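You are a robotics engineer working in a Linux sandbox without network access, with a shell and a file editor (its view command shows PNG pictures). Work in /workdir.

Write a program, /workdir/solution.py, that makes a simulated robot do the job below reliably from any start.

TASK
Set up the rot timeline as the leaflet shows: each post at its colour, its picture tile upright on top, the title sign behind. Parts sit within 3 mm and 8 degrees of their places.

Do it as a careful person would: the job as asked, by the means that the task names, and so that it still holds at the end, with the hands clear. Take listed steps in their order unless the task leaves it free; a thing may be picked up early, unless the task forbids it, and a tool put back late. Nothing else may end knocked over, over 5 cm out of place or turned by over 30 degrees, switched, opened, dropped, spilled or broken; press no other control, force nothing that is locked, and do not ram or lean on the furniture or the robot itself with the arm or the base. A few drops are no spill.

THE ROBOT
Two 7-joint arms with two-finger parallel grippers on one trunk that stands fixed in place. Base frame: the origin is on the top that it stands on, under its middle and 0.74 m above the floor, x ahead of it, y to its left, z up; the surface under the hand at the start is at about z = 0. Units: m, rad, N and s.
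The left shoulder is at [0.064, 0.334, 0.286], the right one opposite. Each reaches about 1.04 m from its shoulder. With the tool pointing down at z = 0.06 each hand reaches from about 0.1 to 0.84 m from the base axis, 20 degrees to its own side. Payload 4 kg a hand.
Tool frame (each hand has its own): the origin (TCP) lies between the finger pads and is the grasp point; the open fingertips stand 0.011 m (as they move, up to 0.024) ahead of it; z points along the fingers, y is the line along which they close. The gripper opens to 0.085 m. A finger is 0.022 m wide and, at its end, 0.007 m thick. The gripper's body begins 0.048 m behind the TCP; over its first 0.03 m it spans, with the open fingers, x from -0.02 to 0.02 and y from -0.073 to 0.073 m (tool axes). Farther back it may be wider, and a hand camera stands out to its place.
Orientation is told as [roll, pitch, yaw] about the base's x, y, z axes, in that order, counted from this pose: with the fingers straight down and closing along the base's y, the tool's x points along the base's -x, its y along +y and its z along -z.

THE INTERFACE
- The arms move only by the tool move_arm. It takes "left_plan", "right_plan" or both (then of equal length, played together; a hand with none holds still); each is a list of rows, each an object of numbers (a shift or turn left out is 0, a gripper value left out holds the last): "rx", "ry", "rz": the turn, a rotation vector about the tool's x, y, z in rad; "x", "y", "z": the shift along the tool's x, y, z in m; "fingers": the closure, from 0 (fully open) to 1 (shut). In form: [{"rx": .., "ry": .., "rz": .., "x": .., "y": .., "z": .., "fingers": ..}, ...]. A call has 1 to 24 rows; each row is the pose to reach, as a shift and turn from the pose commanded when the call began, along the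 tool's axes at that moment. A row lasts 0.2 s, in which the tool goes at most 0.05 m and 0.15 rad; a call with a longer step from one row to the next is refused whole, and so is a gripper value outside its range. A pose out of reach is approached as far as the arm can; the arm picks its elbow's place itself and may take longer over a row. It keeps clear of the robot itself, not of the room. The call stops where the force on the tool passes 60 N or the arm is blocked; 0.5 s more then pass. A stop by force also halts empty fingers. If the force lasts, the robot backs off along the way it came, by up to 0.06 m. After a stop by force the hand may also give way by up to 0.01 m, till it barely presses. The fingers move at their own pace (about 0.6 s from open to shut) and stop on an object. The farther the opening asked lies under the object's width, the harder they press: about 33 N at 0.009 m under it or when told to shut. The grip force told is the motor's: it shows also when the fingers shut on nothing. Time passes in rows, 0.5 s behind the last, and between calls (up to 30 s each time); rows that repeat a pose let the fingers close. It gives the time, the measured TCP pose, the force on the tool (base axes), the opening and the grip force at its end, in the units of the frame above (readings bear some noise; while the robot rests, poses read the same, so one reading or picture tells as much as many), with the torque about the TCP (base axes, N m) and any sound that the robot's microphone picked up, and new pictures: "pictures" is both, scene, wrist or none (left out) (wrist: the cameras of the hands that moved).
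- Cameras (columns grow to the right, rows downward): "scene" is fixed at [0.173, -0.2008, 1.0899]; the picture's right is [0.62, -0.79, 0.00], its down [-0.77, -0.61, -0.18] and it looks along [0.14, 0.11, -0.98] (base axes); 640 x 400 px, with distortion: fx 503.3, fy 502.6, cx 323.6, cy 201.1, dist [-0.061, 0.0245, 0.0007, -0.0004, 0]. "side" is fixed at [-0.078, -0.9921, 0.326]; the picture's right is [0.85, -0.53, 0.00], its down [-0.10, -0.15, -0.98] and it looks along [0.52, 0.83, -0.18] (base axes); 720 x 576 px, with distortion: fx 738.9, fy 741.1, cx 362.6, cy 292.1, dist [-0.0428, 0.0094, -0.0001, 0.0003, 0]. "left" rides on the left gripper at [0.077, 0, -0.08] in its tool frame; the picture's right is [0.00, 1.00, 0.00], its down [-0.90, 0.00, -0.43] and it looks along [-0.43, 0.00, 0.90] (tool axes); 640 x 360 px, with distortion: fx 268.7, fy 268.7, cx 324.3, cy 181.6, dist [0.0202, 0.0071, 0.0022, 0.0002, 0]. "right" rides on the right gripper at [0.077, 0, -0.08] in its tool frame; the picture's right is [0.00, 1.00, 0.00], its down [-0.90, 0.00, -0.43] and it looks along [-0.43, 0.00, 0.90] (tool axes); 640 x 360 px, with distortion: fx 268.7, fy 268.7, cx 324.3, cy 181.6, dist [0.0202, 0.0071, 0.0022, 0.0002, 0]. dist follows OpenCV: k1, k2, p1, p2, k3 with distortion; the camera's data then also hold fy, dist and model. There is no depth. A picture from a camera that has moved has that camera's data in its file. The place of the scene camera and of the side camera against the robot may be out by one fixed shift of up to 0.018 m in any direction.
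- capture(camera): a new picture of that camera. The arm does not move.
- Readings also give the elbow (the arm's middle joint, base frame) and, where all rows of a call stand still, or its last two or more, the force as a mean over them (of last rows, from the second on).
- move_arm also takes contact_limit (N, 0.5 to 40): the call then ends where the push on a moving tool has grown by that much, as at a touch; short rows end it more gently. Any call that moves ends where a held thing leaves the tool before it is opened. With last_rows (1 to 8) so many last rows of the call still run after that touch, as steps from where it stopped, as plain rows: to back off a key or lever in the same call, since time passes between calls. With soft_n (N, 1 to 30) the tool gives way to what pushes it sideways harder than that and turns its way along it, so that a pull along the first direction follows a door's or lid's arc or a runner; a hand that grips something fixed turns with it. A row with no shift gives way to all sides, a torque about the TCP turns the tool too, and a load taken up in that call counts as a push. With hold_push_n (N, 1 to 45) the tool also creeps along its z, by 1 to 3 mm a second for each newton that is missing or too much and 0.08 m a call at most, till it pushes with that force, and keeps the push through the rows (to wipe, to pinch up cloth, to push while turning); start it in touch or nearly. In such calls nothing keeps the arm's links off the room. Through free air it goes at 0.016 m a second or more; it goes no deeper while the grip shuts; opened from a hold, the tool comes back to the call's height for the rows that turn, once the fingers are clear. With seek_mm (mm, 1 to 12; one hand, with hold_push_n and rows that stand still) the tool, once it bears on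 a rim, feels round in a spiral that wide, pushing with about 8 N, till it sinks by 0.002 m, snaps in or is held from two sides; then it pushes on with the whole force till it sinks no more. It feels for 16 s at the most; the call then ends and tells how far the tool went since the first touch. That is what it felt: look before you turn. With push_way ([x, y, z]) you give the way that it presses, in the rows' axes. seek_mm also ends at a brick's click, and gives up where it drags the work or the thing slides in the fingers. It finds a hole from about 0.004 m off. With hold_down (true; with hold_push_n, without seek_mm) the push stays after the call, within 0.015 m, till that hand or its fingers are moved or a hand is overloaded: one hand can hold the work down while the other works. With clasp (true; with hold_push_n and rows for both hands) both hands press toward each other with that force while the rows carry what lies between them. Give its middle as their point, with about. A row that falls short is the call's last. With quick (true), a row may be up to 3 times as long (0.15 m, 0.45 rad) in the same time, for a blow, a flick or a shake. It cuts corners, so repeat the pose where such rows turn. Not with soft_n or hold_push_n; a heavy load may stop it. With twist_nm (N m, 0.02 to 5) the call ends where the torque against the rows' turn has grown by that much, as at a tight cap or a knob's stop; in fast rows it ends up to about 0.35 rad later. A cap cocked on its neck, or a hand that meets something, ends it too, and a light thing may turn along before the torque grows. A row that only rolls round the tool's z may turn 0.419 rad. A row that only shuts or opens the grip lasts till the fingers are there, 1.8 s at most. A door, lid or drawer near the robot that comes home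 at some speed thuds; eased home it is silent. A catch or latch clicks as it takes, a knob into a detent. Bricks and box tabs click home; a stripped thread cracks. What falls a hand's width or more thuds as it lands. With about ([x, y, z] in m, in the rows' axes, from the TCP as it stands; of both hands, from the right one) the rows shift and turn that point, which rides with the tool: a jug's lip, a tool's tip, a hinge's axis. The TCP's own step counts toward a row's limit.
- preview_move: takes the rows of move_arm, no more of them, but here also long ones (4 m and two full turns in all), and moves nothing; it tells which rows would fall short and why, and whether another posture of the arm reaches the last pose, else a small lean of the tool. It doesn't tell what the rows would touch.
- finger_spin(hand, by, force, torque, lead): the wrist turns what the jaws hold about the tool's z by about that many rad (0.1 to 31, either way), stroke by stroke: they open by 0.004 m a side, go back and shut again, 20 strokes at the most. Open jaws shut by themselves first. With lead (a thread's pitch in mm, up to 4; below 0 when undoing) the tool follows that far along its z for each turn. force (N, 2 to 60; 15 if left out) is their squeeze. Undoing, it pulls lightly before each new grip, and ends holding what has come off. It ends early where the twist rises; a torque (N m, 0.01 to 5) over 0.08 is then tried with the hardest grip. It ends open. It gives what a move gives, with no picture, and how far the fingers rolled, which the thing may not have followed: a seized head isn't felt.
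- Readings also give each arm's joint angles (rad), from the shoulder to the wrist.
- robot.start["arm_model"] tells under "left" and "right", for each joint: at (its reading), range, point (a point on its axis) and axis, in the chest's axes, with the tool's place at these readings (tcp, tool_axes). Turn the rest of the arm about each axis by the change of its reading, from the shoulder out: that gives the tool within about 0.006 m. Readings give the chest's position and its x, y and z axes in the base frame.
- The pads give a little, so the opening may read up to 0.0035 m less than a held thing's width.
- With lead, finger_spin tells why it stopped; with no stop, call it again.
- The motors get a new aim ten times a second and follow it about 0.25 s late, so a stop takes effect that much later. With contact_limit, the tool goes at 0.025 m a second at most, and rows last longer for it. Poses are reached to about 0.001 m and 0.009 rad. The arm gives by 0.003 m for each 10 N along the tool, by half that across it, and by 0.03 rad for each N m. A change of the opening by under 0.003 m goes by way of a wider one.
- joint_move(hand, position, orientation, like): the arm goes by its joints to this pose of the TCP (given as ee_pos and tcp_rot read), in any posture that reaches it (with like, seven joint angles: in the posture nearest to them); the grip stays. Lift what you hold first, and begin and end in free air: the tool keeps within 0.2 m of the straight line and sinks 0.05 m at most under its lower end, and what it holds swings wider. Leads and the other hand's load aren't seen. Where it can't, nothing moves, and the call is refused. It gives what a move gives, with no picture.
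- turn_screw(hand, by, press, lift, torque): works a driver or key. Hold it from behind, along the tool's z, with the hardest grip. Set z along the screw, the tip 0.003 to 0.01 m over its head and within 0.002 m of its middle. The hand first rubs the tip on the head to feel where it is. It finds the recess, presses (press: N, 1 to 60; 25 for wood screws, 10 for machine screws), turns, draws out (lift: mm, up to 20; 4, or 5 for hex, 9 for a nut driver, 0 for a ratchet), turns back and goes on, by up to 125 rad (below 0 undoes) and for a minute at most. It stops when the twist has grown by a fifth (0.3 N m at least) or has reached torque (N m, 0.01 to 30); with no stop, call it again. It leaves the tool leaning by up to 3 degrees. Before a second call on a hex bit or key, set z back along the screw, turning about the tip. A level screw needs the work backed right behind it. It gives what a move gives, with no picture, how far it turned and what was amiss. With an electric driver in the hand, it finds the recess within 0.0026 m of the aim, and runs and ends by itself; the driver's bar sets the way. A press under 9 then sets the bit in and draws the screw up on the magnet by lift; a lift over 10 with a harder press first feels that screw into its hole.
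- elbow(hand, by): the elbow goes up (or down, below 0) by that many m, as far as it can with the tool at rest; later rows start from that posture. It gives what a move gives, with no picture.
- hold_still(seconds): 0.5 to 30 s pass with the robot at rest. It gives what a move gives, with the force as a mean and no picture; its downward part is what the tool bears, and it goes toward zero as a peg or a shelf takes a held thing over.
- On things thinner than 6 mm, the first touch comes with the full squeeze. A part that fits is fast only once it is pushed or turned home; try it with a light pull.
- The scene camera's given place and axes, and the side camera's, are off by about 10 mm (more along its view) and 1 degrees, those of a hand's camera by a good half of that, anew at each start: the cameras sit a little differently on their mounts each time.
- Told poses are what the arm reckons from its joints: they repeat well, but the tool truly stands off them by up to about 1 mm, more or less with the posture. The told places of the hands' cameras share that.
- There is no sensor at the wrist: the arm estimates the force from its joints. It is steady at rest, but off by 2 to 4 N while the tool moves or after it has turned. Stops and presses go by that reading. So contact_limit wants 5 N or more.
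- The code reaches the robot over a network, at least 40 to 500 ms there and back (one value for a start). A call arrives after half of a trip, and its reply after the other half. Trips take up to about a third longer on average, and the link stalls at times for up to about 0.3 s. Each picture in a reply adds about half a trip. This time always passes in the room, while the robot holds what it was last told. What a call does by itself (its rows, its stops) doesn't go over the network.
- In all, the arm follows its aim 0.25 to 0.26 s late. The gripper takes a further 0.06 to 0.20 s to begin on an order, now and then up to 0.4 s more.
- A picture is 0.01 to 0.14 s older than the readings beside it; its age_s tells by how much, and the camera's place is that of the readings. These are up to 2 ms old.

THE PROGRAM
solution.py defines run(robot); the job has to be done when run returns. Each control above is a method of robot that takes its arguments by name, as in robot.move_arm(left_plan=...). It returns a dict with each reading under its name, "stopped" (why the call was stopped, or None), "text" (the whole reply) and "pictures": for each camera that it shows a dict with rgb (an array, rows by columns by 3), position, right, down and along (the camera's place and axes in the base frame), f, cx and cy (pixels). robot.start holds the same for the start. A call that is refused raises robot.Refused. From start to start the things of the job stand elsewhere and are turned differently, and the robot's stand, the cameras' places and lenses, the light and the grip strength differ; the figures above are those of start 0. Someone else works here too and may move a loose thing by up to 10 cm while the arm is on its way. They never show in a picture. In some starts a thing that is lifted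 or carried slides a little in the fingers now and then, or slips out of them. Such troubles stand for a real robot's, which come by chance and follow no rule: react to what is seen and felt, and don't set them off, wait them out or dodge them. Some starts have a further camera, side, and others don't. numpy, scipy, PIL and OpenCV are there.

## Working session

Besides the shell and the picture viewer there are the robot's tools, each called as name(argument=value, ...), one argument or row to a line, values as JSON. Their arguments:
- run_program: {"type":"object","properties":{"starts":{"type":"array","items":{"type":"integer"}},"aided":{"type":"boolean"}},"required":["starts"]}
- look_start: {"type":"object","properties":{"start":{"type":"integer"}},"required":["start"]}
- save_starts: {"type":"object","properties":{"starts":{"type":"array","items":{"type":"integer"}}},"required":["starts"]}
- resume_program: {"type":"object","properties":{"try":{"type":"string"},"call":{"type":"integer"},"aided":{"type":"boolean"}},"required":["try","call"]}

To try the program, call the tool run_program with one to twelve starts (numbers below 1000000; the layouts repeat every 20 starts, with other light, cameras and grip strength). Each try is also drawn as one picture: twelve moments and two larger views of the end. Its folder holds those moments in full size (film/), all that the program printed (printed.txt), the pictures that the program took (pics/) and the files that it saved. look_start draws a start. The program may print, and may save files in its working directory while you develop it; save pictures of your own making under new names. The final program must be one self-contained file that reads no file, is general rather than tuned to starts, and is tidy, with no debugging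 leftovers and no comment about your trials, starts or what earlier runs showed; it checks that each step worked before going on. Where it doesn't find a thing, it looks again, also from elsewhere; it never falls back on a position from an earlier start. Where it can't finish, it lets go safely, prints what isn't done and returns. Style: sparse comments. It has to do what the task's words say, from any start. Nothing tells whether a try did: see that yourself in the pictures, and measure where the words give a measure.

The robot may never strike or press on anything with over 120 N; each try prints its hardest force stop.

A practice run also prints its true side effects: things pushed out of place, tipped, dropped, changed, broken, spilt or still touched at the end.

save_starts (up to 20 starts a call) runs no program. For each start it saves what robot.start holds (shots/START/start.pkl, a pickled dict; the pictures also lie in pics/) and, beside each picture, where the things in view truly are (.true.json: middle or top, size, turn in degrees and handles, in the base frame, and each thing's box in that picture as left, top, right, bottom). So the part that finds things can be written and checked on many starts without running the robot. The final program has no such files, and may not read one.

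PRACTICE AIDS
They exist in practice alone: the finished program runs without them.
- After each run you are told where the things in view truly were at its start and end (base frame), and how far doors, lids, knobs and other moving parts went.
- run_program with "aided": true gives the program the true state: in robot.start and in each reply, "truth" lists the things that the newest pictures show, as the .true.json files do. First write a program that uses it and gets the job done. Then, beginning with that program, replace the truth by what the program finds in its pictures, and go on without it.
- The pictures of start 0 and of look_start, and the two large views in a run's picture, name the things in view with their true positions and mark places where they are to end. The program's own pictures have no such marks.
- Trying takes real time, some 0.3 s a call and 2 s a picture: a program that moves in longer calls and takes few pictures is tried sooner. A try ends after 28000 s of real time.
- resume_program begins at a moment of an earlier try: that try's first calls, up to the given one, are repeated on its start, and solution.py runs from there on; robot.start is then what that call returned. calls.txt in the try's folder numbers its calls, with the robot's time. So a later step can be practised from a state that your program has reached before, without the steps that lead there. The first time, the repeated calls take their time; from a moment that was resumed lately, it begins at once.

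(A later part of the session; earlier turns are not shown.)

```bash
cd /workdir && ls -la . src dev runs && cat src/a_geom.py src/b_vision.py
```

```text
.:
total 88
drwxr-xr-x  8 agent agent  4096 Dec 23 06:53 .
drwxr-xr-x 22 root  root   4096 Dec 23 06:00 ..
drwxr-xr-x  2 agent agent  4096 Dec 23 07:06 dev
-rw-r--r--  1 agent agent   915 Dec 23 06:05 ov.py
drwxr-xr-x  2 agent agent  4096 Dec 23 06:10 pics
drwxr-xr-x 14 agent agent  4096 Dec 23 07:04 runs
drwxr-xr-x 22 agent agent  4096 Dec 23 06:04 shots
-rw-r--r--  1 agent agent 50687 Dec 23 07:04 solution.py
drwxr-xr-x  2 agent agent  4096 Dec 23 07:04 src
drwxr-xr-x  3 agent agent  4096 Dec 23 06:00 start0

dev:
total 148
drwxr-xr-x 2 agent agent  4096 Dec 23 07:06 .
drwxr-xr-x 8 agent agent  4096 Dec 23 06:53 ..
-rw-r--r-- 1 agent agent 47193 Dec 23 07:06 _all.py
-rw-r--r-- 1 agent agent  2700 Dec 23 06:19 base.py
-rwxr-xr-x 1 agent agent   287 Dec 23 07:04 build.sh
-rw-r--r-- 1 agent agent  4803 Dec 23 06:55 cal.pkl
-rw-r--r-- 1 agent agent 10379 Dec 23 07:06 fake.py
-rw-r--r-- 1 agent agent  3671 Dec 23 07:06 harness.py
-rw-r--r-- 1 agent agent  1513 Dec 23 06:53 lib.py
-rw-r--r-- 1 agent agent   264 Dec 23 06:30 lm.py
-rw-r--r-- 1 agent agent   356 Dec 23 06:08 meas1.py
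-rw-r--r-- 1 agent agent  2897 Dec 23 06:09 meas2.py
-rw-r--r-- 1 agent agent  2751 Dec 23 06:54 meas3.py
-rw-r--r-- 1 agent agent  2883 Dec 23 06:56 meas4.py
-rw-r--r-- 1 agent agent  2184 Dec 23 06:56 meas5.py
-rw-r--r-- 1 agent agent   812 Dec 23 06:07 mont.py
-rw-r--r-- 1 agent agent   532 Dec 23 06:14 shelf.py
-rw-r--r-- 1 agent agent  1425 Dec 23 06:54 t_cal.py
-rw-r--r-- 1 agent agent  1118 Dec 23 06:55 t_cal2.py
-rw-r--r-- 1 agent agent   816 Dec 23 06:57 t_col.py
-rw-r--r-- 1 agent agent  1257 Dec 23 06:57 t_lik.py
-rw-r--r-- 1 agent agent  1946 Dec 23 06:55 t_part.py
-rw-r--r-- 1 agent agent  2629 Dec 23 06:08 vis.py

runs:
total 56
drwxr-xr-x 14 agent agent 4096 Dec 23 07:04 .
drwxr-xr-x  8 agent agent 4096 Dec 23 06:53 ..
drwxr-xr-x  3 agent agent 4096 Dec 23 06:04 002_start1
drwxr-xr-x  4 agent agent 4096 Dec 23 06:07 003_start0
drwxr-xr-x  4 agent agent 4096 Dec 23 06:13 004_start1
drwxr-xr-x  4 agent agent 4096 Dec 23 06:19 005_start1
drwxr-xr-x  4 agent agent 4096 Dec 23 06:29 006_start1
drwxr-xr-x  4 agent agent 4096 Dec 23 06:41 007_start11
drwxr-xr-x  4 agent agent 4096 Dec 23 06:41 007_start2
drwxr-xr-x  4 agent agent 4096 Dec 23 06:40 007_start3
drwxr-xr-x  4 agent agent 4096 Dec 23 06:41 007_start4
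drwxr-xr-x  4 agent agent 4096 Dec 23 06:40 007_start5
drwxr-xr-x  4 agent agent 4096 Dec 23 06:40 007_start9
drwxr-xr-x  4 agent agent 4096 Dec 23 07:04 008_start3

src:
total 68
drwxr-xr-x 2 agent agent  4096 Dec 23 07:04 .
drwxr-xr-x 8 agent agent  4096 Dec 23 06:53 ..
-rw-r--r-- 1 agent agent  8640 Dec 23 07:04 a_geom.py
-rw-r--r-- 1 agent agent 12660 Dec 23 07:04 b_vision.py
-rw-r--r-- 1 agent agent  4482 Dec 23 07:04 c_arm.py
-rw-r--r-- 1 agent agent 21411 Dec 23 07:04 d_job.py
"""Builds the rot timeline: six posts, their picture tiles, then the title sign. Lengths are in mm."""
import itertools

import cv2
import numpy as np
from scipy.ndimage import gaussian_filter1d
from scipy.optimize import least_squares, linear_sum_assignment
from scipy.spatial.transform import Rotation

inv, norm = np.linalg.inv, np.linalg.norm
DEG = np.pi / 180
RNG = np.random.default_rng(0)


class Trouble(Exception):
    """A step did not work."""


# ---------------------------------------------------------------- geometry

def frame(shift=(0, 0, 0), turn=(0, 0, 0)):
    shift = np.asarray(shift, float)
    pose = np.zeros(shift.shape[:-1] + (4, 4))
    pose[..., :3, :3] = Rotation.from_rotvec(turn).as_matrix()
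    pose[..., :3, 3], pose[..., 3, 3] = shift, 1
    return pose


def axes(x, y, z, shift=(0, 0, 0)):
    return frame(shift, Rotation.from_matrix(np.column_stack([x, y, z])).as_rotvec())


def at(x=0, y=0, z=0):
    return frame((x, y, z))


def spun(x=0, y=0, z=0):
    return frame(turn=(x, y, z))


def apply(pose, points):
    return points @ np.swapaxes(pose[..., :3, :3], -1, -2) + pose[..., None, :3, 3]


def turn_of(pose):
    return Rotation.from_matrix(pose[..., :3, :3]).as_rotvec()


def wrap(angle):
    return (angle + np.pi) % (2 * np.pi) - np.pi


def block(x, y, long_x, long_y, low, high):
    return [[x - long_x / 2, y - long_y / 2, low], [x + long_x / 2, y + long_y / 2, high]]


def outline(boxes, spacing):
    """Points along the edges of boxes (flat ones too), their edges' directions, and a weight for each."""
    points, ways, weights = [], [], []
    for low, high in np.array(boxes, float):
        for axis in np.flatnonzero(high > low):
            end = min(2.5, (high[axis] - low[axis]) / 2)
            run = np.linspace(low[axis] + end, high[axis] - end, int((high[axis] - low[axis] - 2 * end) / spacing) + 1)
            for point in itertools.product(*[run if k == axis else sorted({low[k], high[k]}) for k in range(3)]):
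                points.append(point)
                ways.append(np.eye(3)[axis])
                weights.append(len(run) ** -0.7)
    return np.array(points), np.array(ways), np.array(weights)


class Body:
    """A rigid thing made of boxes, with the outlines that it shows to a camera."""

    def __init__(self, boxes, pose=None, outlines=(), spacing=2.5):
        self.boxes, self.pose = np.array(boxes, float), pose
        self.points, self.ways, self.weights = outline(outlines, spacing)

    def hides(self, eye, points, grow):
        back = inv(self.pose)
        eye = apply(back, eye[None])[0]
        ray = (apply(back, points) - eye + 1e-9)[:, None]
        a, b = (self.boxes[:, 0] - grow - eye) / ray, (self.boxes[:, 1] + grow - eye) / ray
        enter, leave = np.minimum(a, b).max(2), np.maximum(a, b).min(2)
        return ((enter < leave) & (enter < 1) & (enter > 0)).any(1)

    def gap(self, other, poses):
        """Least clearance to another body at each of these poses (below 0: overlap)."""
        poses = inv(other.pose) @ np.reshape(poses, (-1, 4, 4))
        own = np.swapaxes(poses[:, :3, :3], 1, 2)
        fixed = np.broadcast_to(np.eye(3), own.shape)
        ways = np.concatenate([own, fixed, np.cross(own[:, :, None], fixed[:, None]).reshape(-1, 9, 3) + 1e-9], 1)
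        ways /= norm(ways, axis=2, keepdims=True)
        middle = ways @ np.swapaxes(apply(poses, self.boxes.mean(1)), 1, 2)
        reach = np.abs(ways @ poses[:, :3, :3]) @ np.ptp(self.boxes, axis=1).T / 2
        apart = np.abs(middle[..., None] - (ways @ other.boxes.mean(1).T)[:, :, None])
        apart -= reach[..., None] + (np.abs(ways) @ np.ptp(other.boxes, axis=1).T / 2)[:, :, None]
        return apart.max(1).min((1, 2))

    def corners(self):
        return np.array([list(itertools.product(*box.T)) for box in self.boxes])

    def height(self, xy):
        """The body's top over these points (0 beside it); meant for bodies that stand upright."""
        local = ((xy - self.pose[:2, 3]) @ self.pose[:2, :2])[..., None, :]
        over = ((local > self.boxes[:, 0, :2]) & (local < self.boxes[:, 1, :2])).all(-1)
        return (over * (self.boxes[:, 1, 2] + self.pose[2, 3])).max(-1)


def fingertips(width):
    """How far the fingertips stand ahead of the TCP at this opening."""
    return np.sqrt(57.5 ** 2 - (width / 2 - 5.5) ** 2) - 33


def hand_body(width, pose=None):
    tip, w = fingertips(width), width / 2
    finger = [[[-11, w, tip - 38], [11, w + 7.5, tip]],
              [[-11, w, tip - 38], [11, w + 15, tip - 19]],
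              [[-19.5, w, tip - 58], [19.5, w + 32, tip - 38]],
              [[-19.5, 0, -58], [19.5, min(w + 48, 73), min(tip - 50, -37)]]]
    mirrored = [[[a[0], -b[1], a[2]], [b[0], -a[1], b[2]]] for a, b in finger]
    return Body(finger + mirrored + [block(0, 0, 40, 146, -88, -48), block(0, 0, 92, 92, -330, -90),
                                     block(77, 0, 62, 36, -115, -73), block(-50, 0, 24, 36, -118, -80),
                                     block(60, 0, 50, 96, -170, -140)], pose)


# ---------------------------------------------------------------- the kit, measured from the middle of the base at table height

COLOURS = ['green', 'yellow', 'orange', 'red', 'purple', 'blue']
PAINTS = np.array([(53, 138, 42), (225, 186, 28), (231, 126, 36), (204, 54, 47), (121, 77, 170), (56, 104, 202)])
HUE_SPREADS = (35, 13, 13, 16, 35, 28)
BROWN = (135, 85, 50)
STATIONS = [140 - 56 * i for i in range(6)]
BOARD_TOP, RACK_TOP, BASE_TOP = 8, 22, 30
LABEL_X, LABEL_TOP = -28, 30.8
SIGN_SLOT = (33, 105)
POST_SITES = [(x, y, 11) for x in (45, 125) for y in (235, 295, 355)]
TILE_SITES = [(x, y, 14) for x in (45, 125) for y in (-235, -295, -355)]
SIGN_SITE = (197, -295, 12)
TABLE = [block(0, 0, 3000, 3000, -50, 0)]
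BOARD = [block(70, 0, 300, 800, 0, BOARD_TOP), block(85, 295, 120, 180, 0, RACK_TOP),
         block(85, -295, 120, 180, 0, RACK_TOP), block(197, -295, 26, 140, 0, 28)]
LEAFLET = [block(385 + 15 * k, 0, 310 - 30 * k, 560, 0, 45 * (k + 1)) for k in range(6)]
BASE = [block(0, 0, 86, 350, BOARD_TOP, BASE_TOP)]
BASE_MARKS = ([block(0, y, 15, 15, BASE_TOP, BASE_TOP) for y in STATIONS]
              + [block(LABEL_X, y, 24.5, 53.2, LABEL_TOP, LABEL_TOP) for y in STATIONS]
              + [block(*SIGN_SLOT, 4, 121, BASE_TOP, BASE_TOP)])


def square(x, half, count):
    """Points round a square on a tile's face."""
    run = np.linspace(-1, 1, count) * (half - 4)
    return [(x, a, 20 + b) for t in run for s in (-half, half) for a, b in ((t, s), (s, t))]


class Part(Body):
    """A piece of the model. Its origin is under its foot, x runs through its thickness and z up.
    Its probes are points that do (votes above 0) or do not (below 0) show its colour."""

    def __init__(self, kind, index=0):
        self.kind, self.index, self.picture, self.lost = kind, index, None, False
        self.name = 'title sign' if kind == 'sign' else f'{COLOURS[index]} {kind}'
        self.thick, self.wide, self.tall, self.depth = {
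            'post': (14, 48, 48 + 14 * index, 14), 'tile': (3, 40, 40, 10), 'sign': (3, 120, 135, 14)}[kind]
        top, marks = self.tall, []
        boxes = [block(0, 0, 3, self.wide, 0, top)]
        if kind == 'post':
            boxes = [block(0, 0, 13.7, 47.6, top - 15.3, top), block(0, 0, 13.5, 13.5, 0, top - 15.3)]
            marks = [block(0, 0, 4, 41, top, top)]
            stem = np.linspace(2, top - 22, 4)
            inner = ([(x, y, z) for x in (-5, 5) for y in (-22, 0, 22) for z in (top - 13, top - 2)]
                     + [(x, y, z) for x in (-5, 5) for y in (-5, 5) for z in stem])
            outer = ([(0, y, z) for y in (-31, 31) for z in (top - 13, top - 2)] + [(0, 0, -7), (0, 0, top + 7)]
                     + [(x, y, top - 8) for x in (-15, 15) for y in (-18, 18)]
                     + [(x, y, z) for x, y in ((15, 0), (-15, 0), (0, 15), (0, -15)) for z in stem[:3]])
        elif kind == 'tile':
            marks = [block(x, 0, 0, 33, 3.5, 36.5) for x in (-1.5, 1.5)]
            inner, outer = square(0, 18.2, 4), square(0, 14, 4) + square(0, 23, 4)
        else:
            inner = [(0, y, z) for y in (-54, -20, 20, 54) for z in (20, 32)]
            outer = [(0, y, z) for y in (-54, -20, 20, 54) for z in (65, 100)]
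        super().__init__(boxes, None, boxes + marks, 5 if kind == 'sign' else 2)
        self.probes = np.array(inner + outer, float)
        self.votes = np.r_[np.ones(len(inner)) / len(inner), -np.ones(len(outer)) / len(outer)]
        if kind == 'post':
            self.votes[len(inner):] /= 2

    def point(self, height):
        return (self.pose @ at(z=height))[:3, 3]


# ---------------------------------------------------------------- vision

class View:
    """A picture with its camera's pose and lens."""

    def __init__(self, picture, mount=np.eye(4), hand=None, gains=1):
        self.image = cv2.GaussianBlur(np.float32(picture['rgb'] * gains), (0, 0), 0.7)
        self.told = axes(picture['right'], picture['down'], picture['along'], 1000 * np.array(picture['position']))
        self.pose, self.hand = self.told @ mount, hand
        self.focus = np.array([picture['f'], picture.get('fy', picture['f'])])
        self.centre = np.array([picture['cx'], picture['cy']])
        self.lens = picture.get('dist', np.zeros(5))

    def project(self, points, pose=None):
        q = apply(inv(self.pose if pose is None else pose), points)
        x, y = np.moveaxis(q[..., :2] / np.maximum(q[..., 2:], 1), -1, 0)
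        k1, k2, p1, p2, k3 = self.lens
        r = np.minimum(x * x + y * y, 3)
        g = 1 + r * (k1 + r * (k2 + r * k3))
        return np.stack([x * g + 2 * p1 * x * y + p2 * (r + 2 * x * x),
                         y * g + p1 * (r + 2 * y * y) + 2 * p2 * x * y], -1) * self.focus + self.centre

    def sample(self, pixels, image=None, border=cv2.BORDER_CONSTANT):
        return cv2.remap(self.image if image is None else image, pixels.astype(np.float32), None,
                         cv2.INTER_LINEAR, borderMode=border)

    def sees(self, points, bodies):
        pixels = self.project(points)
        seen = ((pixels > 5) & (pixels < np.array(self.image.shape[1::-1]) - 6)).all(1)
        for body in bodies:
            seen &= ~body.hides(self.pose[:3, 3], points, -0.15)
        if self.hand is not None:
            seen &= ~self.hand.hides(self.pose[:3, 3], points, 0.8)
        return seen

    def cover(self, corners):
        """The pixels that these boxes (given by their corners) take up."""
        mask = np.zeros(self.image.shape[:2], np.uint8)
        for box in corners:
            if apply(inv(self.pose), box)[:, 2].min() > 5:
                cv2.fillConvexPoly(mask, cv2.convexHull(np.int32(np.rint(self.project(box)))), 1)
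        return cv2.dilate(mask, np.ones((5, 5), np.uint8)) > 0

    def tint(self, part):
        """How much each pixel has of the part's colour, from 0 to 1."""
        def chroma(rgb):
            r, g, b = np.moveaxis(rgb, -1, 0)
            return (r - (g + b) / 2 + 0.866j * (g - b)) / (r + g + b + 80)

        ratio = chroma(self.image) / chroma(PAINTS[part.index])
        tint = np.minimum(np.abs(ratio), 1) * np.exp(-(np.angle(ratio, True) / HUE_SPREADS[part.index]) ** 2)
        return np.float32(tint if part.kind == 'tile' else np.clip((tint - 0.3) / 0.45, 0, 1))


def edge_profiles(view, body, others, nudges, offsets):
    """Edge strength across each visible outline point, and how each nudge of the body moves that point."""
    seen = view.sees(apply(body.pose, body.points), [body, *others])
    points, ways = body.points[seen], body.ways[seen]
    pixels = view.project(apply(body.pose, points))
    along = view.project(apply(body.pose, points + ways)) - pixels
    clear = norm(along, axis=1) > 0.15
    along /= norm(along, axis=1, keepdims=True) + 1e-9
    across = along[:, ::-1] * [-1, 1]
    apart = pixels[None] - pixels[:, None]
    side, ahead = np.abs((apart * across[:, None]).sum(2)), np.abs((apart * along[:, None]).sum(2))
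    clear &= ~((side > 0.6) & (side < 2.8) & (ahead < 4) & (np.abs(along @ along.T) > 0.9)).any(1)
    if not clear.any():
        return np.zeros((0, len(offsets))), np.zeros((0, len(nudges))), np.zeros(0)
    points, pixels, along, across = points[clear], pixels[clear], along[clear], across[clear]
    line = pixels[:, None] + offsets[:, None] * across[:, None]
    colour = np.mean([view.sample(line + k * along[:, None], border=cv2.BORDER_REPLICATE)
                      for k in (-1.5, -0.5, 0.5, 1.5)], 0)
    strength = 4 * norm(gaussian_filter1d(colour, 2, axis=1, order=1), axis=2)
    slopes = ((view.project(apply(body.pose @ nudges, points)) - pixels) * across).sum(2).T
    return strength, slopes, body.weights[seen][clear]


def align(views, body, others, shift, turn, pivot=(0, 0, 0)):
    """Moves a body onto its edges in the views, from a pose known to about shift (mm) and turn (degrees)
    along its own axes. Returns the share of its outline that was found."""
    start, total = body.pose @ at(*pivot), np.zeros(6)
    sigma = np.r_[np.broadcast_to(shift, 3), np.broadcast_to(turn, 3) * DEG]
    steps = np.diag(sigma) / 100
    nudges = at(*pivot) @ frame(steps[:, :3], steps[:, 3:]) @ inv(at(*pivot))
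    for span in (20, 4, 4):
        offsets = np.arange(-span, span + 0.1, 0.25)
        profiles = [edge_profiles(view, body, others, nudges, offsets) for view in views]
        strength, slopes, weights = map(np.concatenate, zip(*profiles))
        if len(slopes) < 8:
            return 0
        slopes, rows, move = 100 * slopes, np.arange(len(slopes)), np.zeros(6)
        floor = 1.5 + 1.5 * np.percentile(strength, 25)
        if span > 4:
            moves, spread = np.zeros((1, 6)), 1.3
            for blur in (6, 5, 4, 3, 2, 2):
                merit = gaussian_filter1d(strength / (strength + 2 * floor), blur, axis=1)
                moves = np.vstack([moves, moves[RNG.integers(len(moves), size=1500)] + spread * RNG.normal(size=(1500, 6))])
                cells = np.clip(np.rint(4 * (moves @ slopes.T + span)), 0, 8 * span).astype(int)
                score = 3 * merit[rows, cells] @ weights - 0.5 * (moves ** 2).sum(1)
                moves, spread = moves[np.argsort(-score)[:25]], spread / 1.9
            move = moves[0]
        for _ in range(6):
            near = np.abs(offsets - (slopes @ move)[:, None])[:, 1:-1] < 2
            a, b, c = strength[:, :-2], strength[:, 1:-1], strength[:, 2:]
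            peaks = b * (near & (b >= a) & (b > c))
            k = peaks.argmax(1)
            a, b, c = a[rows, k], b[rows, k], c[rows, k]
            edge = offsets[k + 1] + np.clip((a - c) / (8 * np.minimum(a - 2 * b + c, -1e-6)), -0.2, 0.2)
            miss = edge - slopes @ move
            found = peaks[rows, k] > floor
            weight = 12 * weights * found * b ** 2 / (b ** 2 + 9 * floor ** 2) / (1 + (miss / 0.5) ** 2)
            move = np.linalg.solve((slopes.T * weight) @ slopes + np.eye(6), (slopes.T * weight) @ edge - total)
        total += move
        body.pose = start @ frame((total * sigma)[:3], (total * sigma)[3:]) @ inv(at(*pivot))
    return np.mean(found & (np.abs(miss) < 0.8))


def sheet(across, along):
    """A grid of points in the plane z = 0."""
    x, y = np.meshgrid(across, along, indexing='ij')
    return np.stack([x, y, 0 * x], -1)


def spot_base(view, near, reach, yaws, cell):
    """Best match of the base's coloured strip and holes within reach of a pose: (score, pose)."""
    grid = sheet(np.arange(-42, 43, cell), np.arange(-174, 175, cell))
    pattern = np.full(grid.shape, BROWN, np.float32)
    inks = [(225, 215, 200)] + [(55, 30, 12)] * 6 + list(PAINTS) + [(55, 30, 12)]
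    for (low, high), ink in zip([block(LABEL_X, 0, 26, 336, 0, 0)] + BASE_MARKS, inks):
        pattern[((grid[..., :2] >= low[:2]) & (grid[..., :2] <= high[:2])).all(2)] = ink
    opponent = np.float32([[1, -1, 0], [0.5, 0.5, -1], [0.15, 0.15, 0.15]]).T
    pattern = cv2.GaussianBlur(pattern, (0, 0), 0.8) @ opponent
    reach = cell * (reach // cell)
    ground = sheet(np.arange(-42 - reach, 43 + reach, cell), np.arange(-174 - reach, 175 + reach, cell))
    best = (-1, near)
    for yaw in yaws:
        pose = near @ spun(z=yaw * DEG)
        seen = view.sample(view.project(apply(pose @ at(z=BASE_TOP), ground))) @ opponent
        _, score, _, (j, i) = cv2.minMaxLoc(cv2.matchTemplate(seen, pattern, cv2.TM_CCOEFF_NORMED))
        if score > best[0]:
            best = (score, pose @ at(cell * i - reach, cell * j - reach))
    return best


def hand_eye(views, sightings):
    """The camera's mount and the base's pose that agree with the base as each view shows it."""
    points = outline(BASE_MARKS, 15)[0]
    seen = [v.sees(apply(pose, points), []) for v, pose in zip(views, sightings)]
    pixels = [v.project(apply(pose, points[k])) for v, pose, k in zip(views, sightings, seen)]

    def unpack(x):
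        return frame(x[:3], x[3:6] * DEG), frame((x[6], x[7], 0), (0, 0, x[8] * DEG))

    def misses(x):
        mount, pose = unpack(x)
        return np.concatenate([(v.project(apply(pose, points[k]), v.told @ mount) - p).ravel()
                               for v, p, k in zip(views, pixels, seen)] + [x[:3] / 6, x[3:6]])

    fit = least_squares(misses, np.r_[np.zeros(6), sightings[0][:2, 3], turn_of(sightings[0])[2] / DEG])
    return (*unpack(fit.x), np.sqrt(np.mean(fit.fun ** 2)))


def balance(view, base):
    """Channel gains that give the labels on the base their own colours."""
    spots = sheet([-9, 9], np.arange(-20, 21, 4))
    seen = [view.sample(view.project(apply(base @ at(LABEL_X, y, LABEL_TOP), spots))) for y in STATIONS]
    return PAINTS.sum(0) / np.median(seen, (1, 2)).sum(0)


class Evidence:
    """Rates poses of a part by where its colour shows in some views."""

    def __init__(self, part, views, lookalikes=()):
        self.part, self.views, self.maps = part, views, []
        for view in views:
            tint = view.tint(part)
            for body in lookalikes:
                tint[view.cover(apply(body.pose, body.corners()))] *= 0.3
            free = ~view.cover(apply(view.hand.pose, view.hand.corners()))
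            self.maps.append(np.dstack([tint, np.float32(free)]))

    def rate(self, poses, blur=0.3):
        maps = [cv2.GaussianBlur(m, (0, 0), blur) for m in self.maps]
        scores = []
        for chunk in np.array_split(poses, len(poses) // 4000 + 1):
            points = apply(chunk, self.part.probes)
            seen = np.array([view.sample(view.project(points), m) for view, m in zip(self.views, maps)])
            counts = seen[..., 1].mean(2) > 0.8
            total = (seen[..., 0] @ self.part.votes * counts).sum(0)
            scores.append(total / np.maximum(counts.sum(0), 0.6 * len(maps)))
        return np.concatenate(scores)

    def climb(self, poses, shift, turn, rounds):
        """The best pose near these ones, and its score; shift and turn are the first round's scatter."""
        middle = at(z=self.part.tall / 2)
        for k in range(rounds):
            scale = 0.7 ** k
            noise = scale * RNG.normal(size=(2, 3000, 3))
            tries = poses[RNG.integers(len(poses), size=3000)] @ middle @ frame(shift * noise[0], turn * DEG * noise[1])
            poses = np.concatenate([poses, tries @ inv(middle)])
            scores = self.rate(poses, 0.3 + 0.4 * shift * scale)
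            poses = poses[np.argsort(-scores)[:max(5, int(60 * scale ** 2))]]
        return poses[0], scores.max()


def resting_poses(part, centre, reach, supports, count):
    """Random ways for a part to lie, stand or lean on the supports round a point."""
    kind = RNG.random(count)[:, None]
    flat, upright = np.array([0, np.pi / 2, 0]), np.zeros(3)
    turns = np.where(kind < 0.65, flat, upright) + (kind > 0.4) * (kind < 0.65) * RNG.normal(0, 0.3, (count, 3))
    turns = np.where(kind > 0.75, Rotation.random(count, RNG).as_rotvec(), turns)
    places = np.c_[centre[:2] + RNG.uniform(-reach, reach, (count, 2)), np.zeros(count)]
    poses = frame(places, RNG.uniform(-np.pi, np.pi, (count, 1)) * [0, 0, 1]) @ frame(0 * turns, turns)
    poses = poses @ at(z=-part.tall / 2)
    span = np.arange(-reach - 100, reach + 100, 2.0)
    ground = np.max([body.height(centre[:2] + sheet(span, span)[..., :2]) for body in supports], 0)
    points = apply(poses, part.corners().reshape(-1, 3))
    i, j = np.moveaxis(np.rint((points[..., :2] - centre[:2] - span[0]) / 2).astype(int), -1, 0)
    poses[:, 2, 3] += (ground[i, j] - points[..., 2]).max(1)
    return poses


def tile_picture(view, pose, others):
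    """The colours on the face of a tile that is turned to the camera; NaN where it is hidden."""
    if apply(inv(pose), view.pose[None, :3, 3])[0, 0] > 0:
        pose = pose @ spun(z=np.pi)
    run = np.arange(-14.0, 14.1)
    points = apply(pose @ at(-1.5, 0, 20) @ spun(y=-np.pi / 2), sheet(run, run))
    colours = np.log(view.sample(view.project(points)) + 10)
    colours[~view.sees(points.reshape(-1, 3), others).reshape(points.shape[:2])] = np.nan
    return colours


def likeness(a, b):
    both = ~np.isnan(a + b).any(2)
    if both.sum() < 200:
        return 0
    a, b = a[both] - a[both].mean(0), b[both] - b[both].mean(0)
    return (a * b).sum() / (norm(a) * norm(b) + 1e-9)
```

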